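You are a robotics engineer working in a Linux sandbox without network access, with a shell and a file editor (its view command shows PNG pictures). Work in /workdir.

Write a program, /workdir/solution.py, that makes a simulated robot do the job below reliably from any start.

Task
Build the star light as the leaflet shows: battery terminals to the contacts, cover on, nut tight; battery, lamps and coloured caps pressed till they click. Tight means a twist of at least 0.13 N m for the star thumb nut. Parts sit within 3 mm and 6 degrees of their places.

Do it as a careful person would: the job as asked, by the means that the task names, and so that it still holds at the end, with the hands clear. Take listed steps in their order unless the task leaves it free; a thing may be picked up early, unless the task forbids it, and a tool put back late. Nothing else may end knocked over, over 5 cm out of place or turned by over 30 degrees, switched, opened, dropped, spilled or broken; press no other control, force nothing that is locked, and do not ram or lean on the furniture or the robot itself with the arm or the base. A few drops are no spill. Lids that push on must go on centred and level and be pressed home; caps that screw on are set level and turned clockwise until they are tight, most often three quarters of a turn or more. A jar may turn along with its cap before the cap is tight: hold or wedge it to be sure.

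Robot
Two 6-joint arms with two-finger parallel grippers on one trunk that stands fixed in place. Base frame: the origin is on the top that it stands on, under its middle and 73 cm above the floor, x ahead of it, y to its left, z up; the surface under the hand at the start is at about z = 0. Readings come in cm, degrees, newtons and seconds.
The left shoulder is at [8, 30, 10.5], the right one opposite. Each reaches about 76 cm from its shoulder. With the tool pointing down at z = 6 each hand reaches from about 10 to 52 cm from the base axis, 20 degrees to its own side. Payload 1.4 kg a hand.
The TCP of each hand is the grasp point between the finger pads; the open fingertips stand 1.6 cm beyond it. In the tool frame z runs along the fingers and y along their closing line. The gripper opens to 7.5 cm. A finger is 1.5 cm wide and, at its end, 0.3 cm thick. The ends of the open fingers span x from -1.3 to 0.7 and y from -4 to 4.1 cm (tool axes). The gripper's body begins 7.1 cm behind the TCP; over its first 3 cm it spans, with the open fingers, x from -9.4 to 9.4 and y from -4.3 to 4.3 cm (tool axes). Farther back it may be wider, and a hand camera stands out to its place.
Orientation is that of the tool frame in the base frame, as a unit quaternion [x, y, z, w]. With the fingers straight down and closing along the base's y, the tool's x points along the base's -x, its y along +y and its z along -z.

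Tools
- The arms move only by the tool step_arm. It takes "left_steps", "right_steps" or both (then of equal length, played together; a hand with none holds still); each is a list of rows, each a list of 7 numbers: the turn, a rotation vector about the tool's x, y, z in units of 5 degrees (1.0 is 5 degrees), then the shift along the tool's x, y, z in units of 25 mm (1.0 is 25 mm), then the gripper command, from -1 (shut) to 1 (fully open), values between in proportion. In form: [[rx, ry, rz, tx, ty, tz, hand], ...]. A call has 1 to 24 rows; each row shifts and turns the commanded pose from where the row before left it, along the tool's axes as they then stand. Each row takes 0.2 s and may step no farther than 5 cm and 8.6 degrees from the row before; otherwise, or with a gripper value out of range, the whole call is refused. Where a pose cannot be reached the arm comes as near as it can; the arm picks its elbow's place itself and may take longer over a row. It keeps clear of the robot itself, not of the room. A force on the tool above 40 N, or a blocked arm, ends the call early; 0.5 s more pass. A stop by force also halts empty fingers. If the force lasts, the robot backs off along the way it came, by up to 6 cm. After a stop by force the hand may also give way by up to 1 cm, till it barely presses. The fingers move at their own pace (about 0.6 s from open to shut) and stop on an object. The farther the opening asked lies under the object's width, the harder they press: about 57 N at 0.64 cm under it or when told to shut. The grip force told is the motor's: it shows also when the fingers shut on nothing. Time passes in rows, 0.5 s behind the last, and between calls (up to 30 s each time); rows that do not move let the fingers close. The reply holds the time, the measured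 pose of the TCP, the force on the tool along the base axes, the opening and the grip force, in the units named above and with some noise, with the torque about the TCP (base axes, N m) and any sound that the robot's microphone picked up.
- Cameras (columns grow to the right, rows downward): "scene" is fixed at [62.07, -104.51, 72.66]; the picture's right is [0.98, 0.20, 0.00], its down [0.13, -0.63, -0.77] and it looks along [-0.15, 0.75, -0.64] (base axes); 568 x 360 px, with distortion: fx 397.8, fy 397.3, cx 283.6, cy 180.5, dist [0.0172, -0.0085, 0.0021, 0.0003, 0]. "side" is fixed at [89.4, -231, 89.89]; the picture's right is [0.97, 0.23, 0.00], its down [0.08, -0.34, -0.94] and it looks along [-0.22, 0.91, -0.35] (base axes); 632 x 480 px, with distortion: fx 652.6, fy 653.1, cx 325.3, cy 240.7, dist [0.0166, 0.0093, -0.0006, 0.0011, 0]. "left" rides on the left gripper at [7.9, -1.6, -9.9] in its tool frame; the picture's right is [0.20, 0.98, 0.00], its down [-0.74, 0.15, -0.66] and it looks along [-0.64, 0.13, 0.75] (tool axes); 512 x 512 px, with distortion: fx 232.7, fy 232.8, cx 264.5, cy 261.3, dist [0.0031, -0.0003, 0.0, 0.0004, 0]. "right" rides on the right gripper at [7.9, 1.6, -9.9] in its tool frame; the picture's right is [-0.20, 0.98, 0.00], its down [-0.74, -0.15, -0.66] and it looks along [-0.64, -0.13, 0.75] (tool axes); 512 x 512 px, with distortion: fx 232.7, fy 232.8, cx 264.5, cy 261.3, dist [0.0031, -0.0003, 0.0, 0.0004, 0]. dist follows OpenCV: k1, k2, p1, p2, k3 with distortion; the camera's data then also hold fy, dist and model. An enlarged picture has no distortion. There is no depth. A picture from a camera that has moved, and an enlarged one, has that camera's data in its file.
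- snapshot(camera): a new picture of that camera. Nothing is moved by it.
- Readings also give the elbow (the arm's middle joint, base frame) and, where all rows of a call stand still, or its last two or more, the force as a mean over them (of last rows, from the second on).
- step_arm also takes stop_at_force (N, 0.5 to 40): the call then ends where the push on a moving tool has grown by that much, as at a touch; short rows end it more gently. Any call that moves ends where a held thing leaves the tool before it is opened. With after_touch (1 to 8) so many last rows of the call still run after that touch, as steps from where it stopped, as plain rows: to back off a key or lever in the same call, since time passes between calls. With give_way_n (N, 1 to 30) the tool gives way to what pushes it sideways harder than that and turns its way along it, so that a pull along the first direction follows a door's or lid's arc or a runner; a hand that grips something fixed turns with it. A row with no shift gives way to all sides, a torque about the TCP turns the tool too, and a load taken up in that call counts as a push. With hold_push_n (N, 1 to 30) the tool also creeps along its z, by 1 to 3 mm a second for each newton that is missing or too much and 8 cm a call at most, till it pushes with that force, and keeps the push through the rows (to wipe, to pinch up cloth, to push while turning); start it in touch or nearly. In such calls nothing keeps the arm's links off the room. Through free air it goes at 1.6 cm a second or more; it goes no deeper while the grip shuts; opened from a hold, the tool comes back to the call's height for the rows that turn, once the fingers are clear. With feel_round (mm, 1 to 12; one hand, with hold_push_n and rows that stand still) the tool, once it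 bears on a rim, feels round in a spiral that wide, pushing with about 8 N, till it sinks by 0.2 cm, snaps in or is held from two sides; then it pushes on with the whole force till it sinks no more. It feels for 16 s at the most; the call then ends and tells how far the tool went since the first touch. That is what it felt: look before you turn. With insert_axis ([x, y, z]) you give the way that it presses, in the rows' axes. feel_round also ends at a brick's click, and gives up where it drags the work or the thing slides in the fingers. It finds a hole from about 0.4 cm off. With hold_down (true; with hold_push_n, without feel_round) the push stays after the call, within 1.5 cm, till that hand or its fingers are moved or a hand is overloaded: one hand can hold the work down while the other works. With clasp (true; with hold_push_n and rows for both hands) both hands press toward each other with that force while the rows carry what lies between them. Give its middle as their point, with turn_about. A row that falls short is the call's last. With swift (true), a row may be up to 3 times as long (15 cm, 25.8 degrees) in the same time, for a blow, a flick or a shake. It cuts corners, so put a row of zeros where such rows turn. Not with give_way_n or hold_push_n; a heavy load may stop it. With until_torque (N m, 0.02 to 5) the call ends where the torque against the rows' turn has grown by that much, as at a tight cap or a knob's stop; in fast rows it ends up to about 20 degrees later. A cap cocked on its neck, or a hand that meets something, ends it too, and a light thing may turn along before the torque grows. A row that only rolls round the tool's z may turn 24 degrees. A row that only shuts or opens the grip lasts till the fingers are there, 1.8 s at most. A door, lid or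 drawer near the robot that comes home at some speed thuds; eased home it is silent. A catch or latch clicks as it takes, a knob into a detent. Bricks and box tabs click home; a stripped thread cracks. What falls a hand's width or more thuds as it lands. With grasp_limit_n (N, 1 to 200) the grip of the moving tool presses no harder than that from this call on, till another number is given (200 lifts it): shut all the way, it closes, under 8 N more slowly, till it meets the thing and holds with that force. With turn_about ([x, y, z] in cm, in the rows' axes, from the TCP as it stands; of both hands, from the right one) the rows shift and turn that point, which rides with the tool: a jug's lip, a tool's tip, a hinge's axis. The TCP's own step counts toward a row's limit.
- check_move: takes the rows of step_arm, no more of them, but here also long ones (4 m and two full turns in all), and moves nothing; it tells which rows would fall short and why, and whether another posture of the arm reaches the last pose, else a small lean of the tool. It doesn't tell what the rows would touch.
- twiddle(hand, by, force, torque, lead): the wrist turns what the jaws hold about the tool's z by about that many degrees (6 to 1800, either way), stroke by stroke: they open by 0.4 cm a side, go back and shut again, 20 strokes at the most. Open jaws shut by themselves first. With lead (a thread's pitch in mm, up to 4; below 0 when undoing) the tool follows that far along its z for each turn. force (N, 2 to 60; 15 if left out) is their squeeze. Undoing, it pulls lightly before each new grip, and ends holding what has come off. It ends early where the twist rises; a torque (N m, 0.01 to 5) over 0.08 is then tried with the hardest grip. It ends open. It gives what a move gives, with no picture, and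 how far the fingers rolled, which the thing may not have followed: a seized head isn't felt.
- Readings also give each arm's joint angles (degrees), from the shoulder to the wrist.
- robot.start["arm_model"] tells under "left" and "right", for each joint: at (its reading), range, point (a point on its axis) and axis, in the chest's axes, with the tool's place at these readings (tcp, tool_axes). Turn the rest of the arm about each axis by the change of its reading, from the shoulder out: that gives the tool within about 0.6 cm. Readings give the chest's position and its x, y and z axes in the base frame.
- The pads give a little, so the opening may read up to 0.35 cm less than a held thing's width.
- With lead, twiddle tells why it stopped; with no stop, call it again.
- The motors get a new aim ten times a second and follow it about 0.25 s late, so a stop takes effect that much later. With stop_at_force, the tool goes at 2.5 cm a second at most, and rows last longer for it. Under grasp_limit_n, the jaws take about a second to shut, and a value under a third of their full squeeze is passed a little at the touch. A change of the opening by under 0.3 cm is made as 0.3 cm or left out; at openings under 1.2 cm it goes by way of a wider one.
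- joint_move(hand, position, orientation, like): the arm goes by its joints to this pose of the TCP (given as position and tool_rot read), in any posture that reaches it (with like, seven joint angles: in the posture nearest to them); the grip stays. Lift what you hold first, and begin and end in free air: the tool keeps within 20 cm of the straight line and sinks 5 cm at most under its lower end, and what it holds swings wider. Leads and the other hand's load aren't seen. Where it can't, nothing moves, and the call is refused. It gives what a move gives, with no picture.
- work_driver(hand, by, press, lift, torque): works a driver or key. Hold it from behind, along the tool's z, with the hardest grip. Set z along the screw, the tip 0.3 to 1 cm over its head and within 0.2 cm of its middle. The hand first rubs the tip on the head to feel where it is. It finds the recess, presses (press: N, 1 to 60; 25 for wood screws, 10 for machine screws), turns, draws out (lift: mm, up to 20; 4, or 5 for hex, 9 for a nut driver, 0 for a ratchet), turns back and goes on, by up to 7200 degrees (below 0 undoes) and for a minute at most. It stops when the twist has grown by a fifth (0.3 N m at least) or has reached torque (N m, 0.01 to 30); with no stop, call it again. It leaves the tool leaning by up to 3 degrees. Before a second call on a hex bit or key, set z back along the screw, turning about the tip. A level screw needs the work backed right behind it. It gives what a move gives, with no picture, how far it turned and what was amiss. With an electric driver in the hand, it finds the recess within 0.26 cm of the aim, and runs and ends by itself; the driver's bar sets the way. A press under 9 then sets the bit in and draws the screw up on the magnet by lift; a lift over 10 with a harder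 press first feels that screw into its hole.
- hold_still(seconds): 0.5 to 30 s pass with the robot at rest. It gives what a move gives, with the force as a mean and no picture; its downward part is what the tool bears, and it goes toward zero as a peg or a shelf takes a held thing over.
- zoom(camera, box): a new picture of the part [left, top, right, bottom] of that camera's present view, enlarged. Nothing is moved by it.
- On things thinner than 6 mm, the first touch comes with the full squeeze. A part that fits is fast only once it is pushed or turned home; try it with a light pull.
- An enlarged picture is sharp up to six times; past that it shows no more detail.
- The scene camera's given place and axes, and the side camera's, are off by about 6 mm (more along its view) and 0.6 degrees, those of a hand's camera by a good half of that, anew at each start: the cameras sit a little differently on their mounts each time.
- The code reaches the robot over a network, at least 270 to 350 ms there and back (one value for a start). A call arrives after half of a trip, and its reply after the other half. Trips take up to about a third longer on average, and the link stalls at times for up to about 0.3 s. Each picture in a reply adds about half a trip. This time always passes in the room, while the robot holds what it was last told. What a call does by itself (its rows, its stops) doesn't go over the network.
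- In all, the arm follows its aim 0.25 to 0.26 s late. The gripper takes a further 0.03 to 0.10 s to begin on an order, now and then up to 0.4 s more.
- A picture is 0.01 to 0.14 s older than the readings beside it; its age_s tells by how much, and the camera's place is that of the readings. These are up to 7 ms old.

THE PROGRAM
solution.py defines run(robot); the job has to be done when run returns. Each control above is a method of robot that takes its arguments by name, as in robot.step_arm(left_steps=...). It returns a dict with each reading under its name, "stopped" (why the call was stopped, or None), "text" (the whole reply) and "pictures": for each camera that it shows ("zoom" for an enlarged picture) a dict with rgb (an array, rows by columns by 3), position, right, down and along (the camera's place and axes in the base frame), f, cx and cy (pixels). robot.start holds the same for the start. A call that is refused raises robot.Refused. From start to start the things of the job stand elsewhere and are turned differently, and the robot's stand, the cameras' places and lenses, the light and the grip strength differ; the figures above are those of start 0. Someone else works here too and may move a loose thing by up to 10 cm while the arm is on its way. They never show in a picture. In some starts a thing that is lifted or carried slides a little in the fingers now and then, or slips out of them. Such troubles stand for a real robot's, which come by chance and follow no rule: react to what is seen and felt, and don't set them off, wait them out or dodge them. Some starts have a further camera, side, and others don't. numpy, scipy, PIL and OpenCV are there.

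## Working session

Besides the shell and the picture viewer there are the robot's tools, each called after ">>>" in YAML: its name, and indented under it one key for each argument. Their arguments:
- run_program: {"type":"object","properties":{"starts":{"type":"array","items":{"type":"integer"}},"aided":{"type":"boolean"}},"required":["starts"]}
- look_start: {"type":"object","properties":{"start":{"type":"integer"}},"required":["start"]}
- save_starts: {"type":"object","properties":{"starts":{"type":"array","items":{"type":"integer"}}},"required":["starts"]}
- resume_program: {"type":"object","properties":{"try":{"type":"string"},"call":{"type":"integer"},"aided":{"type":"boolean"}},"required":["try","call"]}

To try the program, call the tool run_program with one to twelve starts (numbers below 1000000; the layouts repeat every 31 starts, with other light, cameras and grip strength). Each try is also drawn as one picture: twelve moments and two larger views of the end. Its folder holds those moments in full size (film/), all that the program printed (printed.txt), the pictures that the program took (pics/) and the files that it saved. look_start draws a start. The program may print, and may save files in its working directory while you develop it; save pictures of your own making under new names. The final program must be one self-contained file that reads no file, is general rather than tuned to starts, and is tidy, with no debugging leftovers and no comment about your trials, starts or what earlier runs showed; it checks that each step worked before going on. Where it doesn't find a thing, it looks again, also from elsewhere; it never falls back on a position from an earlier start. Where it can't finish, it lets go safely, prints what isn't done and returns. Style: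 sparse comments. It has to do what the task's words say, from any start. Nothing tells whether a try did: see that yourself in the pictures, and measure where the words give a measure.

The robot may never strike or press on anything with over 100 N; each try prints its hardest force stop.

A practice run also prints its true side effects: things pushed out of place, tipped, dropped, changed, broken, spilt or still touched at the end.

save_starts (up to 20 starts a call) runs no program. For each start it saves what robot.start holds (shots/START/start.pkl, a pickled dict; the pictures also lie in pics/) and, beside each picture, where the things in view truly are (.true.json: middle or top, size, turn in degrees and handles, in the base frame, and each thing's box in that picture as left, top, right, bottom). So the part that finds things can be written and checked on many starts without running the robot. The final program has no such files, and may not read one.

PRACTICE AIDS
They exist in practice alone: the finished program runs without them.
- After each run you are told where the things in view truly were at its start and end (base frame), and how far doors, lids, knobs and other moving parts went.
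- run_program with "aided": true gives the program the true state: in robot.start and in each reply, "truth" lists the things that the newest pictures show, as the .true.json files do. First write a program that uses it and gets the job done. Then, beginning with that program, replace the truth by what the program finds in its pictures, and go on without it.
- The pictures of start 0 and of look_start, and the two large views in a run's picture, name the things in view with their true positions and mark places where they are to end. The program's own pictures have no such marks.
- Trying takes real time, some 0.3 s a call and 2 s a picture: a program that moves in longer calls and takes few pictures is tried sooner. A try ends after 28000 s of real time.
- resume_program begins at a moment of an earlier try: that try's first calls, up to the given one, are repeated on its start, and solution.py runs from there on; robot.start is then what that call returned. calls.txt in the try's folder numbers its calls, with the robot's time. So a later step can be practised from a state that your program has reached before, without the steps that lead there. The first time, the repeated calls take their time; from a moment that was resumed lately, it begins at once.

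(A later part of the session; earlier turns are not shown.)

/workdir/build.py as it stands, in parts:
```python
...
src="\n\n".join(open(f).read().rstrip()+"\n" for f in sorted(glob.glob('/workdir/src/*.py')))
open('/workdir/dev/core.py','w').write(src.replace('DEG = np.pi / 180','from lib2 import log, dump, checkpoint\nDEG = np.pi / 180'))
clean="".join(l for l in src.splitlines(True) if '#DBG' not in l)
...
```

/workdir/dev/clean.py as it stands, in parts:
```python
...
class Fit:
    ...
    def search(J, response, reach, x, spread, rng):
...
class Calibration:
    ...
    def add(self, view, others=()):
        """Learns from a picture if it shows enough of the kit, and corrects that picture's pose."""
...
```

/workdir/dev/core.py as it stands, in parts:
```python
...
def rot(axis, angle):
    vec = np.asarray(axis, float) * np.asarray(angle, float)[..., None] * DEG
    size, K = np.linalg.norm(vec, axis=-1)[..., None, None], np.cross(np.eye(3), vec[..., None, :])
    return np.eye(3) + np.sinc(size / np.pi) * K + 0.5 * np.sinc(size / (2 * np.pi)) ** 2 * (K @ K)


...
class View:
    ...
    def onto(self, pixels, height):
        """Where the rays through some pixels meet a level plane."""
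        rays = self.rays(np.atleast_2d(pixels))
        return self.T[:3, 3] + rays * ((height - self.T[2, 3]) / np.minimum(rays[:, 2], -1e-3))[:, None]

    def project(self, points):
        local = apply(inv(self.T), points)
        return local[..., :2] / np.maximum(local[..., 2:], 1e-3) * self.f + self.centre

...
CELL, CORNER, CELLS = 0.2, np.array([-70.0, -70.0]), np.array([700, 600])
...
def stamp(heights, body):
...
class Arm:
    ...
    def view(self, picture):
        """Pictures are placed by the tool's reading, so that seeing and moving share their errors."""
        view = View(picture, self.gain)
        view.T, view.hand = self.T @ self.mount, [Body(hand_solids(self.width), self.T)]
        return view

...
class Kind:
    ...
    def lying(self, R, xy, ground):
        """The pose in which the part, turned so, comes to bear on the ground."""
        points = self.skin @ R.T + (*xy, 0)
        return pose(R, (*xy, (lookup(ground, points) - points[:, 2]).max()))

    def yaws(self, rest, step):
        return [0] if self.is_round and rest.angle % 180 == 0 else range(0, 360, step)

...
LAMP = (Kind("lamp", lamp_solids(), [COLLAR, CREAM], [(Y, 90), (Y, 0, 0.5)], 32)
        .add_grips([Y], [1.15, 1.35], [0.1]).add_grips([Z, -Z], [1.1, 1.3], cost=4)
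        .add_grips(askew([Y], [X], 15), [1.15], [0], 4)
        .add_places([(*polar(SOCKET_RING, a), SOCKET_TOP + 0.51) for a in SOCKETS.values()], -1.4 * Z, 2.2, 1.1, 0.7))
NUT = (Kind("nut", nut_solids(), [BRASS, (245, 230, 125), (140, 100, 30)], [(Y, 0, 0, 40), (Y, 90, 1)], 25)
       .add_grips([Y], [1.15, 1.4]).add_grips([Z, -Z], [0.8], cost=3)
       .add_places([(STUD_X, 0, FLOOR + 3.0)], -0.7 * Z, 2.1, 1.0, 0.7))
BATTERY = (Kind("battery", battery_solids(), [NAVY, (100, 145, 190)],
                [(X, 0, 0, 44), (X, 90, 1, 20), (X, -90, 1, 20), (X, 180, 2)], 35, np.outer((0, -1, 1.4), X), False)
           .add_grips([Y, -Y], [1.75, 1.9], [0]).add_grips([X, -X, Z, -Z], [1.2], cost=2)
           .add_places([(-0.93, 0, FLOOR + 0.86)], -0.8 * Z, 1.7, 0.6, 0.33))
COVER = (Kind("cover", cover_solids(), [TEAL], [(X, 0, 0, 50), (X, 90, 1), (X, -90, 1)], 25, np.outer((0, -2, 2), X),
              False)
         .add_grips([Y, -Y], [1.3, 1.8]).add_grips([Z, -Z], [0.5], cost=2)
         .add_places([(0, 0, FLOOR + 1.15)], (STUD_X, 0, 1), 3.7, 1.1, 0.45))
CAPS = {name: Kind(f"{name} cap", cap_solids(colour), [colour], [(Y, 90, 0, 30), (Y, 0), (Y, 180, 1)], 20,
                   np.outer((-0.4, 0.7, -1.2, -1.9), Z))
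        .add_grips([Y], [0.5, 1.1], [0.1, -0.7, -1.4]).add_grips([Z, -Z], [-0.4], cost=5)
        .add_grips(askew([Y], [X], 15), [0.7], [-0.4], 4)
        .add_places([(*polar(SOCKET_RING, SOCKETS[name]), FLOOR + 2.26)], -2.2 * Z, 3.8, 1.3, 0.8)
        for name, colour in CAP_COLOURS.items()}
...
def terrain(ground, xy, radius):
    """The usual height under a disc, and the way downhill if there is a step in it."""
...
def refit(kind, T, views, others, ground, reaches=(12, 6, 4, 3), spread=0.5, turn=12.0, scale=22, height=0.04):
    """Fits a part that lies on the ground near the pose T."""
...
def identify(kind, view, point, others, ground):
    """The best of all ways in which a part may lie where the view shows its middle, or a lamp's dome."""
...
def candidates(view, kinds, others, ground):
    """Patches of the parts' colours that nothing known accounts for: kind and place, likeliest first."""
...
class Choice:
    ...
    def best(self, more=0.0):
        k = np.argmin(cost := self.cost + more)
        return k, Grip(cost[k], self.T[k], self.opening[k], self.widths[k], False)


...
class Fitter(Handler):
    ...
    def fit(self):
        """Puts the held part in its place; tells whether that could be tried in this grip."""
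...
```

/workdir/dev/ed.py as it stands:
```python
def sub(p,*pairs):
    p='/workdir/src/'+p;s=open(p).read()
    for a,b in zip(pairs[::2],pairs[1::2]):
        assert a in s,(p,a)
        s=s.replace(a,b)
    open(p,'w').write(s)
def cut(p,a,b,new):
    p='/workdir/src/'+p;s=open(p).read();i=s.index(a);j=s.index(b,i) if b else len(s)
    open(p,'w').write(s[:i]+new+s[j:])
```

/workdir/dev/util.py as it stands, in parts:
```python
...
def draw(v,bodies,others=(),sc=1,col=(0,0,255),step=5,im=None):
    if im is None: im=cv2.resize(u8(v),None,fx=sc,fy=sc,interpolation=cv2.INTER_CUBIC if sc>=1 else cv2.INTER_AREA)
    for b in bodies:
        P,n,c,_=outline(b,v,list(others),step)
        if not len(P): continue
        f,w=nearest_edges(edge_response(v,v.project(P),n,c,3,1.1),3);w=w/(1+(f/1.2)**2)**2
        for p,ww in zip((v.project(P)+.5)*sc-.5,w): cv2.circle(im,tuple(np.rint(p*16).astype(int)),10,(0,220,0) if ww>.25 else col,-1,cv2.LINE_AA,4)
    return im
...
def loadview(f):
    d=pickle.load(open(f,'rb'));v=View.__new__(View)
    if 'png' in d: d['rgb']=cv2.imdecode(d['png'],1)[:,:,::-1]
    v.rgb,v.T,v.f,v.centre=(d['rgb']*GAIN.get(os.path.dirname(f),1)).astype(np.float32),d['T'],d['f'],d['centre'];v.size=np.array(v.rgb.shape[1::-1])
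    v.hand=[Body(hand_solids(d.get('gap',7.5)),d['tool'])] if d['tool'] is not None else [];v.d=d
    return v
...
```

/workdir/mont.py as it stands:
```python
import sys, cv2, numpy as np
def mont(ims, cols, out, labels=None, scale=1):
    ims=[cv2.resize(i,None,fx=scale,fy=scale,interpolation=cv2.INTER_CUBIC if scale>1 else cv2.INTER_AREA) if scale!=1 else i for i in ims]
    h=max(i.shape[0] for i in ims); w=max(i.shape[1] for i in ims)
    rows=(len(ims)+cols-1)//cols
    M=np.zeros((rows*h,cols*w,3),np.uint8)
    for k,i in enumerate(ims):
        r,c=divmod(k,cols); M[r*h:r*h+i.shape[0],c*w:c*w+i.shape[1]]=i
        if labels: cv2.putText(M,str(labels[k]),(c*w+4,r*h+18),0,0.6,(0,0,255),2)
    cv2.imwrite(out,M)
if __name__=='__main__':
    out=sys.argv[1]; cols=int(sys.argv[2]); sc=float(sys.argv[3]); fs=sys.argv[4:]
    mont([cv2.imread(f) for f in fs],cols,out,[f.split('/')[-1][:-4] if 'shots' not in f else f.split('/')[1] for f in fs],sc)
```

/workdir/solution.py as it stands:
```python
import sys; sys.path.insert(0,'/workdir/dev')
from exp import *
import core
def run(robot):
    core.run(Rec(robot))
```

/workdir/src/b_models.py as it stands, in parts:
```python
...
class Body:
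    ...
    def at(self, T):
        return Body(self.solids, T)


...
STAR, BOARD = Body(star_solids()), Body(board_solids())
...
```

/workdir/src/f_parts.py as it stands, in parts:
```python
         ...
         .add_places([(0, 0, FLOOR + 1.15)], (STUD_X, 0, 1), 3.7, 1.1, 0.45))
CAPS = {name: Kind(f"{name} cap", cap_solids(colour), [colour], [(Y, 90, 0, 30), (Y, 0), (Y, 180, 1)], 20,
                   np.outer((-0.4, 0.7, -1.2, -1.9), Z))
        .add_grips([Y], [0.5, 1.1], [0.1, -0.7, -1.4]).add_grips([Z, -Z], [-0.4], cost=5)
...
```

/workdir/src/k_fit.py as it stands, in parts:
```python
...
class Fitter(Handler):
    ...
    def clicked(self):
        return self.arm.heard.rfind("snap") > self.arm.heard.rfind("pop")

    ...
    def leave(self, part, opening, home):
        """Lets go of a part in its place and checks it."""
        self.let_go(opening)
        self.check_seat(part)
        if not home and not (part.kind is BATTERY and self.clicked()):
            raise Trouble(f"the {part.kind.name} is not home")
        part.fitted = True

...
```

```bash
cd /workdir; cat > dev/t76.py <<'E'
from util import *
import itertools
def ident_all(kind, view, point, others, ground):
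    scale, pixel, fits = 31 / kind.radius ** 0.8, view.project(point), []
    level, downhill = terrain(ground, point[:2], kind.radius + 0.3)
    print('terrain',level,downhill)
    leans = [np.eye(3)] if downhill is None else rot(np.cross(Z, downhill), np.array([0, 20, 48]))
    for (i,rest), (j,lean) in itertools.product(enumerate(kind.rests), enumerate(leans)):
        for yaw in kind.yaws(rest, 30):
            R = lean @ rot(Z, yaw) @ rot(rest.axis, rest.angle)
            low = level - (kind.skin @ R[2]).min()
            T = kind.lying(R, (view.onto(pixel, low)[0])[:2], ground)
            beside_wall = T[2, 3] > low + 1.5
            T[:3, 3] = view.onto(pixel, (low if beside_wall else min(T[2, 3], low + 0.5)))[0]
            f=refit(kind, T, [view], others, ground, (20, 10, 5, 3), 0.25 * kind.radius + 0.2, 15, scale);f.tag=(i,j,yaw)
            fits.append(f)
    fits.sort(key=lambda fit: -fit.merit)
    return fits
if __name__=='__main__':
  ims=[]
  for f in sys.argv[1:]:
    v=loadview(f);d=v.d;kind={k.name:k for k in [LAMP,NUT,BATTERY,COVER,*CAPS.values()]}[d['kind']]
    others=[STAR,BOARD];p=d['start'][:3,3]
    g=np.zeros(CELLS,np.float32)
    for b in others: stamp(g,b)
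    fits=ident_all(kind,v,p,others,g)
    for x in fits[:6]: print(x.tag,round(x.merit,2),round(x.support,2),x.T[:3,3],x.T[:3,2])
    print('cands',candidates(v,[kind],others,g))
    ims+= [cv2.resize(draw(v,[kind.shape.at(x.T)],others),(300,300)) for x in fits[:4]]
  cv2.imwrite('/workdir/m.png',np.vstack([np.hstack(ims[i:i+4]) for i in range(0,len(ims),4)]))
E
cd dev; python3 t76.py ../runs/044_start128/d0693_confirm.pkl ../runs/044_start128/d0708_confirm.pkl; sed -n '/^def candidates/,/^class /p' ../src/*.py | head -50; sed -n '/^def board_solids/,/^def /p' ../src/b_models.py
```

```text
terrain 0.8999999761581421 None
(0, 0, 240) 0.53 0.36 [29.94 -8.35  2.83] [-0.56 -0.83 -0.  ]
(0, 0, 270) 0.53 0.36 [29.93 -8.36  2.83] [-0.55 -0.84 -0.  ]
(0, 0, 210) 0.51 0.35 [29.58 -8.88  2.81] [-0.58 -0.82 -0.  ]
(1, 0, 0) 0.46 0.28 [30.22 -8.43  3.16] [-0.  0.  1.]
(0, 0, 150) 0.36 0.23 [29.66 -9.48  2.81] [-0.98  0.21 -0.  ]
(0, 0, 180) 0.34 0.19 [29.75 -9.23  2.81] [-0.96 -0.27 -0.  ]
cands [(<core.Kind object at 0x7f4fec36f790>, array([30.36, -8.  ,  2.37]))]
terrain 0.8999999761581421 None
(0, 0, 270) 0.53 0.41 [29.53 -9.02  2.81] [-0.5  -0.86 -0.  ]
(0, 0, 240) 0.53 0.41 [29.53 -9.02  2.81] [-0.51 -0.86 -0.  ]
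(0, 0, 210) 0.53 0.4 [29.53 -9.02  2.81] [-0.52 -0.86 -0.  ]
(0, 0, 180) 0.4 0.27 [30.61 -7.92  2.82] [-1. -0.  0.]
(1, 0, 0) 0.34 0.19 [30.16 -8.74  3.16] [-0.  0.  1.]
(0, 0, 150) 0.33 0.19 [30.67 -7.98  2.82] [-0.93  0.36 -0.  ]
cands [(<core.Kind object at 0x7f4fec36f790>, array([30.03, -8.31,  2.37]))]
def candidates(view, kinds, others, ground):
    """Patches of the parts' colours that nothing known accounts for: kind and place, likeliest first."""
    coarse = grid(*(np.arange(1.5, n, 4) for n in view.size[::-1])).T[:, ::-1]
    expected = cast([KEEP_OUT] + others + view.hand, view.T[:3, 3], view.rays(coarse))[1]

    def where(*colours):
        mask = np.any([(expected == colour).all(1) for colour in colours], 0).reshape(-1, (view.size[0] + 2) // 4)
        return cv2.resize(mask.astype(np.uint8), tuple(view.size), interpolation=cv2.INTER_NEAREST)

    def grown(mask):
        return cv2.dilate(mask, np.ones((7, 7))).astype(bool)

    smooth = cv2.GaussianBlur(view.rgb, (0, 0), 1)
    tones, table, found = tone(smooth), where(MAT, WOOD, WHITE, GREY, SLATE) & ~grown(where(GOLD)), []
    as_ground = np.min([misfit(tones, colour, 0.7, 1.2) for colour in (MAT, WOOD, (165, 135, 85), BLACK, WHITE)], 0)
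    for kind in kinds:
        off = np.min([misfit(tones, colour, 0.85, 1.3) for colour in kind.colours], 0)
        if kind is LAMP:
            palest = smooth.min(-1)
            pale = cv2.morphologyEx(palest, cv2.MORPH_TOPHAT, np.ones((31, 31)))
            beside_dark = cv2.erode(smooth[..., 0], np.ones((21, 21))) < 175
            mask = (pale > 25) & (palest > 140) & (off < 0.04) & beside_dark & ~grown(where(WHITE, GREY))
            yellow = (smooth[..., 0] + smooth[..., 1]) / 2 - smooth[..., 2]
            on_star = where(WHITE, GREY).astype(bool)
            if on_star.any():
                mask |= on_star & (yellow > np.median(yellow[on_star]) + 16) & (off < 0.04)
            off = 0.1 - pale / 1000
        else:
            mask = off < np.minimum(as_ground, 0.08)
        mask = cv2.morphologyEx(mask.astype(np.uint8) & table, cv2.MORPH_OPEN, np.ones((3, 3)))
        count, labels, stats, middles = cv2.connectedComponentsWithStats(mask)
        for k in range(1, count):
            point = view.onto(middles[k], BOARD_TOP + kind.radius / 2)[0]
            size = np.log(stats[k, cv2.CC_STAT_AREA] / view.scale(point) ** 2 / (1.3 * kind.radius ** 2))
            longest = stats[k, 2:4].max() / view.scale(point)
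            if size > -1.8 and longest < 4 * kind.radius and view.scale(point) > 3.5 and lookup(ground, point) < 5:
                found.append((abs(size) + 30 * off[labels == k].mean() + 3 * (kind is LAMP), kind, point))
    return [entry[1:] for entry in sorted(found, key=lambda entry: entry[0])]
# --------------------------------------------------------- moving and looking

def wrist_turns(azimuth, tilts, sides, rolls):
    """Tool orientations as the wrist makes them: tilted outwards, sideways, and rolled."""
    tilt, side, roll = grid(tilts, sides, rolls)
    return rot(Z, azimuth) @ rot(Y, 180 - tilt) @ rot(X, side) @ rot(Z, roll)


def effort(q, other):
    return (np.abs(q - other) * (1.5, 1.5, 1, 1, 1, 0.8)).max(-1)


def board_solids():
    return [Solid(box(-33.5, 33.5, -14.7, 16.85, 0.8, BOARD_TOP), MAT),
            Solid(box(-33.75, 33.75, -14.9, 17.05, 0, 0.8), (170, 130, 80), False),
            Solid(box(-33.4, -10.64, 10.86, 13.5, BOARD_TOP, 2.1), WOOD),
            Solid(box(22.3, 32.3, -14.3, -12.7, 0.8, BOARD_TOP + 0.01), WHITE, False),
            Solid(box(-100, 61, -41, 39, -2, 0), WOOD, False)]


def lamp_solids():
```

View /workdir/m.png

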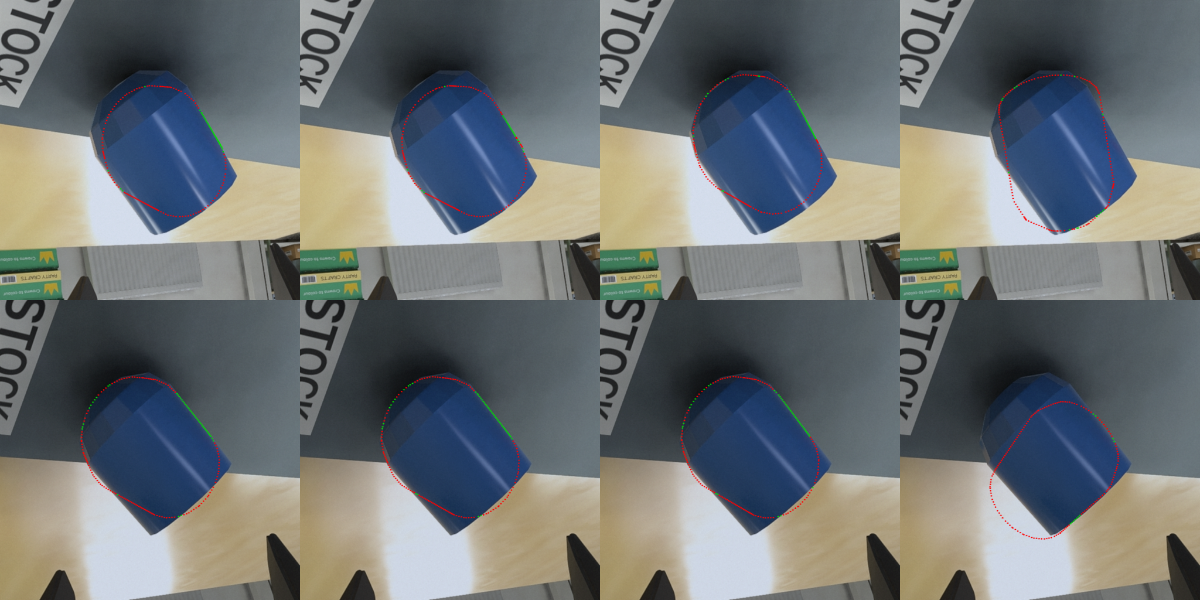

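```bash
cd /workdir; sed -n '/^def cap_solids/,/^def /p' src/b_models.py; grep -n "Rest" src/*.py | head; grep -n "\.rests\|\.turns" src/*.py; cat > dev/t77.py <<'E'
from t76 import *
ims=[]
for f in sys.argv[1:]:
    v=loadview(f);d=v.d;kind=CAPS[d['kind'].split()[0]]
    others=[STAR,BOARD];p=d['start'][:3,3]
    g=np.zeros(CELLS,np.float32)
    for b in others: stamp(g,b)
    keep=kind.rests;best=[]
    for a in (90,105,115,125,135,145,155,165):
        kind.rests=[Rest(Y,a)];x=identify(kind,v,p,others,g);print(a,round(x.merit,2),round(x.support,2),x.T[:3,3],x.T[:3,2]);best.append(x)
    kind.rests=keep;best.sort(key=lambda x:-x.merit)
    ims+= [cv2.resize(draw(v,[kind.shape.at(x.T)],others),(300,300)) for x in best[:2]]
cv2.imwrite('/workdir/m.png',np.hstack(ims))
E
cd dev; python3 t77.py ../runs/044_start128/d0693_confirm.pkl ../runs/044_start128/d0708_confirm.pkl
```

```text
def cap_solids(colour):
    return [Solid(lathe([(1.915, -2.24), (1.915, 1.07), (1.61, 1.75), (0.8, 2.28)]), colour),
            Solid(lathe([(1.62, -2.26), (1.62, -2.23)]), np.multiply(colour, 0.4))]


def nut_solids():
src/f_parts.py:4:Rest = namedtuple("Rest", "axis angle turns lean", defaults=(0, 0))
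src/f_parts.py:12:        self.rests, self.squeeze, self.spine = [Rest(*rest) for rest in rests], squeeze, np.array(spine)
src/f_parts.py:12:        self.rests, self.squeeze, self.spine = [Rest(*rest) for rest in rests], squeeze, np.array(spine)
src/f_parts.py:54:        ways = [(12 * rest.turns + (3 + abs(lean) / 15) * (lean != 0), rest, lean)
src/f_parts.py:55:                for rest in self.rests for lean in {0, rest.lean / 2, -rest.lean / 2, rest.lean, -rest.lean}]
src/f_parts.py:168:    for rest, lean, spot in itertools.product(kind.rests, leans, spots):
90 0.51 0.33 [30.01 -8.22  2.84] [-0.56 -0.83 -0.  ]
105 0.53 0.35 [29.41 -9.    3.01] [-0.47 -0.84 -0.26]
115 0.5 0.32 [29.3  -9.12  3.08] [-0.39 -0.82 -0.42]
125 0.48 0.3 [29.21 -9.14  3.21] [-0.29 -0.76 -0.57]
135 0.5 0.32 [29.12 -9.26  3.27] [-0.19 -0.68 -0.71]
145 0.58 0.41 [29.3  -9.11  3.19] [-0.03 -0.57 -0.82]
155 0.5 0.3 [29.08 -9.23  3.31] [ 0.03 -0.43 -0.9 ]
165 0.38 0.2 [29.37 -9.34  3.31] [-0.22 -0.14 -0.97]
90 0.49 0.34 [29.53 -9.02  2.81] [-0.51 -0.86  0.  ]
105 0.49 0.35 [29.36 -9.19  3.02] [-0.43 -0.87 -0.26]
115 0.51 0.31 [29.45 -8.22  3.09] [-0.67  0.62 -0.42]
125 0.37 0.25 [ 28.67 -10.27   3.21] [-0.26 -0.78 -0.58]
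135 0.4 0.26 [ 28.74 -10.07   3.27] [-0.17 -0.68 -0.71]
145 0.56 0.43 [29.3  -9.26  3.2 ] [-0.03 -0.56 -0.83]
155 0.54 0.31 [29.21 -9.32  3.27] [ 0.02 -0.43 -0.9 ]
165 0.28 0.16 [29.23 -9.41  3.3 ] [-0.08 -0.25 -0.97]
```

View /workdir/m.png

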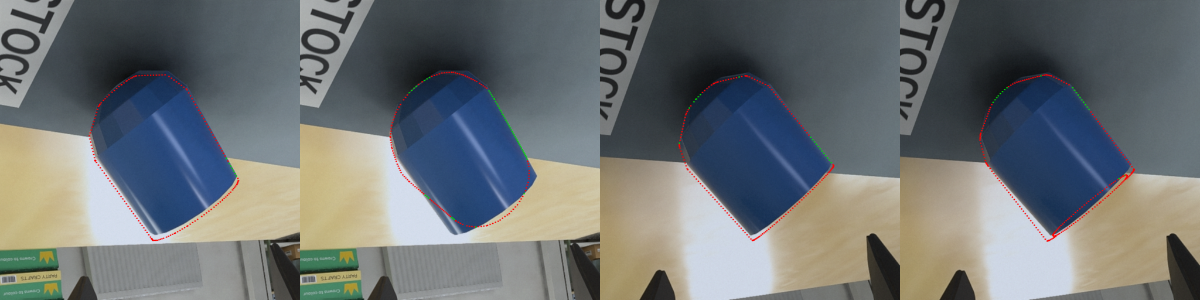

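```bash
cd /workdir; python3 - <<'E'
import sys; sys.path.insert(0,'/workdir/dev')
from ed import *
sub('f_parts.py','[(Y, 90, 0, 30), (Y, 0), (Y, 180, 1)], 20,\n                   np.outer(','[(Y, 90, 0, 30), (Y, 0), (Y, 180, 1), (Y, 147, 9)], 20,\n                   np.outer(')
sub('k_fit.py',"        if not home and not (part.kind is BATTERY and self.clicked()):","        if not (home or self.clicked()):")
E
grep -n "heard" src/*.py; cat build.py; python3 build.py sol; wc solution.py; python3 -m pyflakes solution.py 2>&1 | head; awk 'length>120' solution.py | wc -l; grep -n "#" solution.py | cut -c1-170
```

```text
src/e_arm.py:21:        self.opening, self.heard, self.gain, self.at_rest = self.width, "", np.ones(3), False
src/e_arm.py:85:        self.heard += str(reply.get("heard", ""))
src/k_fit.py:80:        return self.arm.heard.rfind("snap") > self.arm.heard.rfind("pop")
src/k_fit.py:114:        tip, arm.heard = apply(self.held.in_hand, kind.tip), ""
import glob,sys,re
src="\n\n".join(open(f).read().rstrip()+"\n" for f in sorted(glob.glob('/workdir/src/*.py')))
open('/workdir/dev/core.py','w').write(src.replace('DEG = np.pi / 180','from lib2 import log, dump, checkpoint\nDEG = np.pi / 180'))
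clean="".join(l for l in src.splitlines(True) if '#DBG' not in l)
open('/workdir/dev/clean.py','w').write(clean)
if 'sol' in sys.argv: open('/workdir/solution.py','w').write(clean)
  2054  12690 101912 solution.py
python3.13: No module named pyflakes
3
23:# ---------------------------------------------------------------- geometry
95:# -------------------------------------------------------------- kinematics
148:# ------------------------------------------------------------------ models
150:# Colours as they look once the mat is balanced to MAT.
158:# The kit's frame lies under the star's middle, x towards the stud, y away from the label.
161:# The leaflet's view from above: direction of each colour's socket.
293:# ------------------------------------------------------------------ vision
591:# -------------------------------------------------------------- free space
594:# Room kept free behind the board for the leaflet and the things that stand beside it.
598:# The robot's mast and the arms' feet, in the base frame.
680:# --------------------------------------------------------------------- arm
915:# ------------------------------------------------------------------- parts
917:# A way to lie: the part's turn, the turnings-over it then needs, and the lean from which it still falls to lie so.
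1158:# --------------------------------------------------------- moving and looking
1294:# ---------------------------------------------------------------- planning
1296:# Room left beside the part and round the fingers, and what a tight fit costs.
1357:# ----------------------------------------------------------- finding parts
1457:# ---------------------------------------------------------- handling parts
1685:# ------------------------------------------------------------ fitting parts
1687:# The nut is turned in strokes from this roll of the wrist. The torque read includes the wrist's own friction.
1689:# Where the battery is set on, from its place; a little to the rear its terminals clear the contact block.
1942:# ---------------------------------------------------------------- the job
```

```bash
cd /workdir; awk 'length>120{print FILENAME":"FNR": "$0}' src/*.py | grep -v "#DBG"; cat > dev/lint.py <<'E'
import ast,re,collections
src=open('/workdir/dev/clean.py').read();t=ast.parse(src)
names=collections.Counter()
for n in ast.walk(t):
    if isinstance(n,ast.Name) and isinstance(n.ctx,ast.Load): names[n.id]+=1
    if isinstance(n,ast.Attribute) and isinstance(n.ctx,ast.Load): names[n.attr]+=1
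for n in ast.walk(t):
    if isinstance(n,(ast.FunctionDef,ast.ClassDef)) and not names[n.name] and not n.name.startswith('__') and n.name!='run': print('unused def',n.name)
    if isinstance(n,ast.Attribute) and isinstance(n.ctx,ast.Store) and not names[n.attr]: print('unused attr',n.attr,n.lineno)
    if isinstance(n,(ast.Import,ast.ImportFrom)):
        for a in n.names:
            if not names[a.asname or a.name]: print('unused import',a.name)
    if isinstance(n,ast.FunctionDef):
        ld={x.id for x in ast.walk(n) if isinstance(x,ast.Name) and isinstance(x.ctx,ast.Load)}
        for x in ast.walk(n):
            if isinstance(x,ast.Name) and isinstance(x.ctx,ast.Store) and x.id not in ld and x.id!='_': print('unused local',n.name,x.id)
        for a in n.args.args:
            if a.arg not in ld and a.arg!='self': print('unused arg',n.name,a.arg)
for n in t.body:
    if isinstance(n,ast.Assign):
        for x in ast.walk(n):
            if isinstance(x,ast.Name) and isinstance(x.ctx,ast.Store) and not names[x.id]: print('unused const',x.id)
import builtins
defined=set(dir(builtins))
for n in ast.walk(t):
    if isinstance(n,ast.Name) and isinstance(n.ctx,ast.Store): defined.add(n.id)
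    if isinstance(n,(ast.FunctionDef,ast.ClassDef)): defined.add(n.name)
    if isinstance(n,ast.arg): defined.add(n.arg)
    if isinstance(n,ast.alias): defined.add(n.asname or n.name)
    if isinstance(n,ast.ExceptHandler) and n.name: defined.add(n.name)
for n in ast.walk(t):
    if isinstance(n,ast.Name) and n.id not in defined: print('undefined',n.id,n.lineno)
print([l for l in src.split('\n') if re.search(r'\b(log|dump|checkpoint|open|print)\(',l)])
E
python3 dev/lint.py; sed -n 1,22p solution.py
```

```text
src/h_plan.py:59:         choice = Choice(arm, space, pose(R, tips - R @ TIPS)[:, None], np.ptp(extent, axis=1), price < best.cost, dislike)
src/j_handle.py:47:             change = effort(q, arm.q) / 100 if chosen is None else np.minimum(effort(q, arm.joints(chosen, True)) / 5, 4)
src/l_job.py:21:             if other is not part and min(rooms) < 0.1 and np.isfinite((grip := self.plan(other, self.space(other))).cost):
['    return np.concatenate([rgb[..., ::2] / total - 1 / 3, 0.06 * np.log(total)], -1)', '            size = np.log(stats[k, cv2.CC_STAT_AREA] / view.scale(point) ** 2 / (1.3 * kind.radius ** 2))', '        print(f"Stopped: {trouble}.")', '    print(f"Not fitted: {\', \'.join(left)}." if left else "The star light is built.")']
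"""Builds the star light: battery, cover, nut, lamps, caps. Units: cm, degrees, newtons."""
import os

for _name in ("OMP_NUM_THREADS", "OPENBLAS_NUM_THREADS"):
    os.environ.setdefault(_name, "1")

import copy
import itertools
from collections import namedtuple
from functools import cached_property

import cv2
import numpy as np
from scipy.ndimage import gaussian_filter1d
from scipy.optimize import least_squares
from scipy.spatial import ConvexHull
from scipy.spatial.transform import Rotation

DEG = np.pi / 180
X, Y, Z = np.eye(3)
```

```bash
cd /workdir; sed -n '/^# -* arm$/,/    def send/p' solution.py; sed -n '/    def height_over/,/^# -* parts$/p' solution.py
```

```text
# --------------------------------------------------------------------- arm

FULL_OPEN, GIVE = 7.5, 0.027
PADS, TIPS = 1.1 * Z, 1.6 * Z
CORNERS = np.vstack([grid((-9.5, -4.4, 0.7), (-4.4, 0, 4.4), (-7,)).T, (8.5, 1.6, -10.5)])
FINGER = np.vstack([skin(piece, spacing) for piece, spacing in zip(finger_points(1, 0), (1.2, 2.5))])


class Trouble(Exception):
    """A step did not go as planned."""


class Arm:
    """One arm. Its poses and joint angles are the true ones, in the kit's frame, as far as calibrated."""

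    def __init__(self, robot, side):
        self.robot, self.side, self.reply = robot, side, robot.start
        self.base = np.array([6, 30 if side == "left" else -30, 10.5])
        self.told_mount = inv(self.told) @ camera_pose(robot.start["pictures"][side])
        self.kit, self.mount, self.flex = np.eye(4), self.told_mount, np.zeros((2, 6))
        self.opening, self.heard, self.gain, self.at_rest = self.width, "", np.ones(3), False

    def reading(self, name):
        return np.array(self.reply[f"{self.side}_{name}"], float)

    @property
    def told(self):
        return pose(Rotation.from_quat(self.reading("tool_rot")).as_matrix(), self.reading("position"))

    @property
    def width(self):
        return float(self.reading("grip_width"))

    @property
    def q(self):
        return bent(inverse(self.base, self.told, stretch=True), self.flex)

    @property
    def T(self):
        return self.tool(self.q)

    def motor_joints(self, q):
        guess = 2 * q - bent(q, self.flex)
        return guess + q - bent(guess, self.flex)

    def tool(self, q):
        return inv(self.kit) @ forward(self.base, q)[0]

    def links(self, q):
        return apply(inv(self.kit), forward(self.base, q)[1])

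    def joints(self, T, stretch=False):
        return inverse(self.base, self.kit @ T, stretch)

    def leeway(self, q):
        """Degrees to the nearest joint's end; nearness to the robot's mast or the arm's own foot counts alike."""
        T, links = forward(self.base, q)
        hand = np.maximum(np.abs(apply(T, CORNERS) - self.base) - (0, 0, 8), 0)
        room = np.minimum(norm(links[..., 1:, :2]).min(-1) - 9.7, norm(hand).min(-1) - 7.7)
        return np.minimum(leeway(2 * q - bent(q, self.flex)), 4 * np.nan_to_num(room))

    def admits(self, q, gap):
        """The robot keeps the fingers, by the motors' readings, off a box round its foot and a disc round its mast."""
        fingers = on_fingers(forward(self.base, self.motor_joints(q))[0], FINGER, gap)
        foot = np.abs(fingers - self.base * (1, 1, 0)) - (3.6, 10, 6.1)
        disc = np.stack([norm(fingers[..., :2]) - 4.5, np.abs(fingers[..., 2] - 2.8) - 0.8], -1)
        return np.min([norm(np.maximum(beyond, 0)).min(-1) for beyond in (foot, disc)], 0) > 1.15

    def line(self, A, B):
        return self.joints(blend(A, B, np.linspace(0, 1, int(norm(B[:3, 3] - A[:3, 3]) / 0.5) + 3)), True)

    def raised(self, T, height, up=Z):
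        """Postures from a pose upwards, the tool leaning outwards as far as the joints need it."""
        across = rot(Z, self.joints(T, True)[0] - heading(self.kit[:3, 0])) @ Y
        heights = np.linspace(0, height, int(height / 0.5) + 2)
        q = self.joints(pose(rot(across, -np.arange(50.0)) @ T[:3, :3], T[:3, 3] + heights[:, None, None] * up), True)
        slack = np.minimum(self.leeway(q), min(self.leeway(q[0, 0]), 0.5) - 0.05)
        return q[np.arange(len(q)), slack.round(2).argmax(1)]

    def call(self, control, **arguments):
        try:
            reply = getattr(self.robot, control)(**arguments)
        except self.robot.Refused as refusal:
            raise Trouble(f"{control} was refused: {refusal}") from refusal
        self.heard += str(reply.get("heard", ""))
        return reply

    def send(self, steps, **options):
    def height_over(self, T, point):
        """How far a point of the tool stands above its place at the pose T, allowing for the arm's give."""
        return self.miss(T, point)[2] + GIVE * max(self.reading("ft_force")[2], 0)

    def view(self, picture):
        """Pictures are placed by the tool's reading, so that seeing and moving share their errors."""
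        view = View(picture, self.gain)
        view.T, view.hand = self.T @ self.mount, [Body(hand_solids(self.width), self.T)]
        return view

    def snapshot(self):
        self.rest()
        return self.view(self.call("snapshot", camera=self.side)["pictures"][self.side])

    def zoom(self, point, span):
        """An enlarged picture of about `span` cm round a point."""
        self.rest()
        whole = self.robot.start["pictures"][self.side]
        local = apply(inv(self.T @ self.mount), point)
        size, depth = np.array(whole["rgb"].shape[1::-1]), max(local[2], 1.0)
        half = np.clip(whole["f"] * span / depth / 2, size.min() / 12, size.min() / 2)
        middle = np.clip(local[:2] / depth * whole["f"] + (whole["cx"], whole["cy"]), half, size - half)
        corners = [int(c) for c in np.r_[middle - half, middle - half] + np.array([0, 0, 2, 2]) * int(half)]
        return self.view(self.call("zoom", camera=self.side, box=corners)["pictures"]["zoom"])


class Calibration:
    """Finds the joints' offsets and sag, the camera's mount and the kit's pose from pictures of kit and fingers."""

    SAG = np.array([0, 0.01, 0.011, 0.036, 0.04, 0])
    SPREAD = np.r_[1.5, 1, 1.5, 2.5, 2.5, 2, SAG / 2 + 1e-4, [0.5] * 3, [0.4] * 3, 3, 3, 0.5, 0.6, 0.6, 3]
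    NOISE = np.array([0.06] * 3 + [0.13] * 3)

    def __init__(self, arm, kit):
        self.arm, self.sights, self.tips, self.mat, self.x = arm, [], [], [], np.zeros(24)
        self.first = arm.kit = pose(rot(Z, heading(kit[:3, 0])), (*kit[:2, 3], 0))

    def add(self, view, others=()):
        """Learns from a picture if it shows enough of the kit, and corrects that picture's pose."""
        if len(self.sights) < 3:
            sigma, reaches = [1, 1, 1, 3, 3, 3], (60, 40, 24, 12, 6, 4, 3)
        else:
            sigma, reaches = [0.25] * 3 + [0.5] * 3, (12, 6, 4, 3)
        fit = Fit(KIT, [view], list(others), sigma, view.T, reaches)
        if fit.support < 0.45 or fit.count < 120:
            return False
        cover = np.linalg.inv(fit.information + 1e-3 * np.eye(6)) + np.diag(self.NOISE ** 2)
        told = inverse(self.arm.base, self.arm.told, stretch=True)
        self.sights.append((told, inv(fit.T) @ view.T, np.linalg.cholesky(np.linalg.inv(cover))))
        view.move(inv(fit.T))
        self.add_fingers(view)
        self.x = least_squares(self.errors, self.x, loss="soft_l1", f_scale=2).x
        self.arm.flex, self.arm.mount, self.arm.kit = self.unpack(self.x)
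        if len(self.sights) <= 6:
            self.mat.extend(mat_colours(view) / self.arm.gain)
            self.arm.gain = MAT / np.median(self.mat, axis=0) if len(self.mat) > 50 else self.arm.gain
        return True

    def add_fingers(self, view):
        fingers, bare = Body(fingertip_solids(self.arm.width), view.hand[0].T), copy.copy(view)
        bare.hand = []
        fit = Fit(fingers, [bare], [KIT], [0.4] * 3 + [1e-3] * 3, view.T, (12, 6, 4, 3), step=2)
        if fit.support > 0.4:
            self.tips.append(unit(apply(inv(view.T) @ fit.T, TIPS)))

    def unpack(self, x):
        x = x * self.SPREAD
        return (x[:6], self.SAG + x[6:12]), self.arm.told_mount @ twist(x[12:18]), self.first @ twist(x[18:])

    def errors(self, x):
        flex, mount, kit = self.unpack(x)
        told, seen, weights = (np.array(column) for column in zip(*self.sights))
        errors = untwist(inv(forward(self.arm.base, bent(told, flex))[0] @ mount) @ kit @ seen)
        tips = (unit(apply(inv(mount), TIPS)) - np.median(self.tips, axis=0)) / (0.002, 0.005, 1) if self.tips else []
        return np.r_[np.einsum("ni,nij->nj", errors, weights).ravel(), tips, x]


# ------------------------------------------------------------------- parts
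```

```bash
cd /workdir; cat src/h_plan.py; cat src/j_handle.py
```

```text
# ---------------------------------------------------------------- planning

# Room left beside the part and round the fingers, and what a tight fit costs.
CLEARANCES = ((1.6, 0.6, 0.0), (1.0, 0.4, 1.0), (0.7, 0.2, 3.0), (0.45, 0.0, 7.0))
STAGES = [(-19, -5), (19, -5), (-22, -10), (22, -10), (0, -12), (-25, -3), (26, -3), (-22, 3), (23, 3), (-28, -9),
          (-16, -2), (16, -2), (0, -22), (-8, -21), (8, -21), (16, -21)]


def way_up(T):
    """Upwards, as nearly as the fingers can slide off a part."""
    return unit(Z - T[..., 2:3, 1] * T[..., :3, 1])


Grip = namedtuple("Grip", "cost T opening width direct")


class Choice:
    """For each row of tool poses: the best of them, its cost and the opening it allows.

    `dislike` gives an added cost for postures.
    """

    def __init__(self, arm, space, T, widths, wanted=True, dislike=None):
        cost, extra = np.full(T.shape[:2], np.inf), np.zeros(T.shape[:2])
        at = np.argwhere((T[..., 2, 2] < -0.4) & (np.abs(T[..., 2, 1]) < 0.66) & np.reshape(wanted, (-1, 1)))
        q = arm.joints(T[tuple(at.T)])
        leeway = arm.leeway(q)
        at, q, leeway = (a[leeway > 1.5] for a in (at, q, leeway))
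        at, q, leeway = (a[space.link_room(arm.links(q)) > 0] for a in (at, q, leeway))
        poses = T[tuple(at.T)]
        base = 6 * np.abs(poses[:, 2, 1]) + 1.5 * (1 + poses[:, 2, 2]) + (np.maximum(18 - leeway, 0) / 9) ** 2
        base += dislike(q) if dislike else effort(q, arm.q) / 300
        for opening, margin, price in CLEARANCES[::-1]:
            body_room, finger_room = space.hand_rooms(poses, widths[at[:, 0]], opening, margin)
            free = (body_room > 0.1) & (finger_room > 0.1) & (widths[at[:, 0]] + opening < FULL_OPEN + 0.3)
            free[free] = arm.admits(q[free], widths[at[free, 0]] + opening)
            at, q, poses, base = at[free], q[free], poses[free], base[free]
            cost[tuple(at.T)], extra[tuple(at.T)] = base + price + 3 * np.maximum(0.9 - body_room[free], 0), opening
        best = np.arange(len(T)), cost.argmin(1)
        self.cost, self.T, self.widths = cost[best], T[best], widths
        self.opening = np.minimum(widths + extra[best], FULL_OPEN)

    def best(self, more=0.0):
        k = np.argmin(cost := self.cost + more)
        return k, Grip(cost[k], self.T[k], self.opening[k], self.widths[k], False)


def odd_grip(arm, space, kind, P, azimuth, dislike):
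    """The best of many less tidy grips, for a part that is hard to get at: askew, or with the very fingertips."""
    R = wrist_turns(azimuth, range(-12, 66, 3), range(-48, 49, 8), range(-112, 113, 7))
    R = R[(R[:, 2, 2] < -0.4) & (np.abs(R[:, 2, 1]) < 0.66)]
    closing = R[:, :, 1] @ P[:3, :3]
    extent, askance = closing @ kind.shape.points.T, angle_between(kind.faces(closing), closing[:, None]).min(1)
    half_height, best = np.ptp(kind.shape.points @ P[2, :3]) / 2, Grip(np.inf, None, 0, 0, False)
    for (i, rise), (j, point) in itertools.product(enumerate((-0.3, 0, 0.17, 0.33)), enumerate(kind.spine)):
        across = (extent.max(1) + extent.min(1)) / 2 - closing @ point
        tips = apply(P, point) + rise * half_height * Z + across[:, None] * R[:, :, 1]
        price = 8 + askance / 5 + i * (i + 1) / 1.5 + 0.4 * j
        choice = Choice(arm, space, pose(R, tips - R @ TIPS)[:, None], np.ptp(extent, axis=1), price < best.cost, dislike)
        best = min(best, choice.best(price)[1], key=lambda grip: grip.cost)
    return best
# ---------------------------------------------------------- handling parts

SHORT, EMPTY = shift(z=0.3), 0.7


class Handler(Finder):
    """Takes parts up, turns them over and sets them down."""

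    def final_grips(self, kind):
        """The grips in which a part can be fitted."""
        down = kind.grips[:, 2, 2]
        return (kind.grip_costs < 1.9) & (down < (-0.999 if kind in (BATTERY, COVER, NUT) else -0.5))

    def free_places(self, kind):
        return [place for place in kind.places if not any(part.place is place for part in self.parts)]

    def goal(self, place):
        """A pose just short of a place: the fingers have to be free that far."""
        return SHORT @ self.star.T @ place

    def grips_at(self, kind, P, space, wanted=True, dislike=None):
        return Choice(self.arm, space, kind.tools(P, kind.grips), kind.widths, wanted, dislike)

    def cost_to_fit(self, kind, space):
        return np.min([self.grips_at(kind, self.goal(place), space, self.final_grips(kind)).cost
                       for place in self.free_places(kind)], 0)

    def stages(self, part, space):
        """Free places to set a part down on, the roomiest first."""
        spots = np.array(STAGES, float)
        level = lookup(self.ground, spots)
        room = [sum(space.room(np.r_[spot, z][None], radius) > -0.2 for radius in (2.6, 3.6, 5, 7))
                for spot, z in zip(spots, level)]
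        way = norm(spots - part.last_seen[:2])
        order = np.argsort(way / 20 + np.arange(len(spots)) / 10 + (level < 0.5) - room)
        return [spots[k] for k in order if room[k] >= 2]

    def onward(self, kind, P, space, direct):
        """What it costs to fit a part that has been laid down at the pose P."""
        return min((self.grips_at(kind, P, space, np.isfinite(direct)).cost + kind.grip_costs + direct).min(), 15)

    def plan(self, part, space, chosen=None):
        """The best grip on a part; one that was chosen before is not given up lightly."""
        arm, kind, P = self.arm, part.kind, part.body.T

        def dislike(q):
            change = effort(q, arm.q) / 100 if chosen is None else np.minimum(effort(q, arm.joints(chosen, True)) / 5, 4)
            return change + sum(4 * (effort(q, bad) < 22) for bad in part.bad_grips)

        here, direct = self.grips_at(kind, P, space, True, dislike), self.cost_to_fit(kind, space)
        bare, detour, regrip = Space(self.ground, []), np.full(len(direct), np.inf), np.inf
        for price, release, laid in kind.layings(STAGES[-1], self.ground, 90):
            price += 6 + 3 * part.times_laid
            if price > (here.cost + kind.grip_costs + np.minimum(direct, detour)).min():
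                break
            price += self.onward(kind, laid, bare, direct)
            there = self.grips_at(kind, SHORT @ release, bare, np.isfinite(here.cost))
            detour, regrip = np.minimum(detour, price + np.minimum(there.cost, 10) / 2), min(regrip, price)
        k, grip = here.best(kind.grip_costs + np.minimum(direct, detour))
        if grip.cost > regrip + 10 and not here.cost.min() < 6:
            odd = odd_grip(arm, space, kind, P, self.azimuth(P[:3, 3]), dislike)
            if odd.cost + regrip < grip.cost:
                return odd._replace(cost=odd.cost + regrip)
        return grip._replace(direct=direct[k] <= detour[k])

    def above(self, T, height):
        return self.arm.tool(self.arm.raised(T, height, way_up(T))[-1])

    def lower(self, T, point, heights=(2.2, 1.1, 0.5), within=0.07):
        """Comes down on a pose in steps, each of which corrects what the soft joints left."""
        arm, up = self.arm, way_up(T)
        for height in heights:
            if arm.aim(self.above(T, height), point, stop_at_force=15):
                return False
            log('  lower', height, arm.miss(T, point), untwist(inv(T) @ arm.T)[3:], arm.reading('ft_force'))  #DBG
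        for _ in range(3):
            if norm(np.cross(arm.miss(T, point), up)) < within:
                break
            arm.aim(self.above(T, heights[-1]), point, stop_at_force=15)
            log('  lower+', arm.miss(T, point), untwist(inv(T) @ arm.T)[3:])  #DBG
        return True

    def lift(self, height):
        T = self.arm.T
        return self.arm.follow(self.arm.raised(T, height, way_up(T)), 2)

    def pick(self, part, grip):
        """Looks at a part again from just above it and takes it up; tells whether it can be fitted in that grip."""
        arm, kind, change = self.arm, part.kind, np.full(6, np.inf)
        try:
            for _ in range(5):
                arm.opening = min(grip.opening + 1.5, FULL_OPEN)
                if norm(change[:3]) > 1.5 or norm(change[3:]) > 15:
                    self.travel(self.above(grip.T, max(6.8 - grip.T[2, 3] - 1.6 * grip.T[2, 2], 4)))
                if norm(change[:3]) < 2 and norm(change[3:]) < 45:
                    break
                before, grip = grip, self.reconsider(part, grip)
                change = untwist(inv(before.T) @ grip.T)
                log('plan', kind.name, round(grip.cost, 1), 'open', round(grip.opening, 2), 'width', round(grip.width, 2), grip.direct, 'tool z', grip.T[:3, 2], 'y', grip.T[:3, 1], change)  #DBG
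            else:
                raise Trouble(f"no settled grip on the {kind.name}")
            self.grasp(part, grip, shift(z=self.sag), kind.squeeze, deep=kind is LAMP and not grip.direct)
        except Trouble:
            part.bad_grips.append(arm.joints(grip.T, True))
            raise
        part.body, part.bad_grips = None, []
        self.lift(4)
        return grip.direct

    def reconsider(self, part, grip):
        """The grip to take after a new look at the part and its neighbours."""
        last = part.body.p
        self.examine(self.arm.snapshot(), last)
        if not part.body or not self.confirm(part):
            raise Trouble(f"the {part.kind.name} has moved")
        if np.isfinite((new := self.plan(part, self.space(part), grip.T)).cost):
            return new
        if norm(part.body.p - last) > 0.5:
            raise Trouble(f"no grip on the {part.kind.name}")
        return grip._replace(T=shift(*(part.body.p - last)) @ grip.T)

    def grasp(self, part, grip, error, squeeze, deep=False):
        """Comes down round a part from just above it and closes the fingers; `error` is what the last look showed.

        For a deep grip the fingertips feel for the ground, close in, and feel for it again.
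        """
        arm, kind, T, P = self.arm, part.kind, error @ grip.T, error @ part.body.T
        arm.opening = grip.opening
        for _ in range(3 if self.lower(T, PADS) else 0):
            if arm.aim(T, PADS, stop_at_force=12) or arm.miss(T, PADS)[2] < 0.12:
                break
        log('  at grip', arm.miss(T, PADS), untwist(inv(T) @ arm.T)[3:], arm.reading('ft_force'))  #DBG
        if arm.miss(T, PADS)[2] > 0.4:
            raise Trouble(f"the fingers did not get down to the {kind.name}")
        if deep:
            arm.push(3)
            log('  deep', arm.miss(T, PADS), arm.reading('ft_force'))  #DBG
            if grip.opening > grip.width + 0.8:
                arm.set_opening(grip.width + 0.4)
                arm.push(3)
                log('  deep', arm.miss(T, PADS), arm.reading('ft_force'))  #DBG
            P = shift(z=on_fingers(arm.T, BLADE, grip.width)[:, 2].min() - 0.15 - apply(P, kind.skin)[:, 2].min()) @ P
        arm.set_opening(0, grasp_limit_n=squeeze)
        part.in_hand = kind.settled(inv(arm.T) @ P, arm.width)
        part.in_hand[1, 3] = (inv(T) @ P)[1, 3]
        log('  closed', arm.width, round(grip.width, 2), arm.reading('grasp_force'), arm.miss(T, PADS))  #DBG
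        if arm.width < EMPTY and part.place is None:
            self.empty_spots.append(part.body.p)
            part.body = None
        if not 1.0 < arm.width < grip.width + 0.5:
            raise Trouble(f"the {kind.name} was not gripped")
        self.held, part.tries = part, 0

    def draw_nearer(self, part):
        """Lays the side of a finger on the far end of a part that lies too far off, and pulls it towards the arm."""
        arm, azimuth = self.arm, self.azimuth(part.body.p)
        outwards, arm.opening = rot(Z, azimuth) @ X, 0
        R = wrist_turns(azimuth, (67, 70, 73, 76), (0, -10, 10), (90, -90))
        part.times_drawn += 1

        def touches():
            axis, points = part.body.T[:3, 2] * (1, 1, 0), part.body.points @ part.body.T[:3, :3].T
            away = unit(axis * (axis @ outwards)) if abs(axis @ outwards) > 0.6 else outwards
            top = points[points[:, 2] > points[:, 2].max() - 0.1]
            end = part.body.p + (top @ away).max() * away + (top[:, 2].max() + 0.8) * Z
            return np.vstack([pose(R, end + beyond * outwards - R @ TIPS) for beyond in (1.8, 1.2, 0.6, 0)]), away

        q = arm.joints(touches()[0])
        if not (free := self.clear(q, self.space(part), 0.6) & (arm.leeway(q) > 2)).any():
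            return
        self.travel(shift(z=3) @ touches()[0][free.argmax()])
        if self.confirm(part):
            T, away = touches()
            T = shift(z=self.sag) @ T[free.argmax()]
            for height in (1.5, 0):
                arm.aim(shift(z=height) @ T, TIPS, stop_at_force=15)
                log('  over', arm.miss(T, TIPS), arm.reading('ft_force'), arm.q, free.argmax())  #DBG
            arm.push(3)
            log('  touch', arm.miss(T, TIPS), arm.reading('ft_force'), arm.q)  #DBG
            arm.push(3, 10, -4.8 * away)
            log('  drawn', arm.miss(T, TIPS), arm.reading('ft_force'), arm.q)  #DBG
            arm.go(shift(z=4) @ arm.T)
            part.body = None

    def check_grip(self):
        if self.arm.width < EMPTY:
            raise Trouble(f"the {self.held.kind.name} slipped out")

    def look_in_hand(self):
        self.check_grip()
        part = self.held
        view = self.close_up(part.kind, apply(self.arm.T, part.in_hand[:3, 3]))
        tool = view.hand[0].T
        fit = between_fingers(part.kind, tool @ part.in_hand, view, self.scenery())
        dump(view, 'hand', [part.kind.shape.at(fit.T)], self.scenery(), start=tool @ part.in_hand, kind=part.kind.name)  #DBG
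        if fit.support > 0.22:
            part.in_hand = inv(tool) @ fit.T

    def holding_at(self, P, space, dislike=None):
        """The best way to hold the held part at the pose P."""
        T = self.held.kind.tools(P, inv(self.held.in_hand)[None])
        return Choice(self.arm, space, T, np.array([self.arm.width]), True, dislike).best()[1]

    def set_down(self):
        """Lays the held part where the next grip on it is a good one."""
        self.check_grip()
        arm, part, space = self.arm, self.held, self.space()
        kind, direct, least, best = part.kind, self.cost_to_fit(part.kind, space), np.inf, None
        for rank, spot in enumerate(self.stages(part, space)[:6]):
            as_held = [kind.lying(rot(Z, yaw) @ rot(X, 180) @ part.in_hand[:3, :3], spot, self.ground)
                       for yaw in range(0, 360, 40)]
            anyhow = ((45 + 10 * drop, shift(z=drop) @ P, P) for drop in (0, 0.6) for P in as_held)
            for price, release, P in itertools.chain(kind.layings(spot, self.ground, 20), anyhow):
                if price >= least:
                    break
                grip = self.holding_at(SHORT @ release, space)
                cost = price + rank / 2 + grip.cost
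                if cost < least and (cost := cost + self.onward(kind, P, space, direct)) < least:
                    least, best = cost, (grip, P)
            if least < 7 + 3 * rank:
                break
        if not best:
            raise Trouble(f"no place to set the {kind.name} down")
        grip, P = best
        log('set down', kind.name, round(least, 1), P[:3, 3], P[2, :3], grip.T[:3, 2], (grip.T @ part.in_hand)[2, :3])  #DBG
        T = inv(SHORT) @ grip.T
        self.travel(self.above(T, 2.5))
        self.lower(T, part.in_hand[:3, 3], (1.0,), 0.5)
        arm.aim(T, part.in_hand[:3, 3], stop_at_force=8)
        self.check_grip()
        part.put(P)
        part.times_laid += 1
        self.let_go(grip.opening)

    def let_go(self, opening):
        self.arm.set_opening(min(opening, FULL_OPEN))
        self.held = None
        self.lift(4.5)
```

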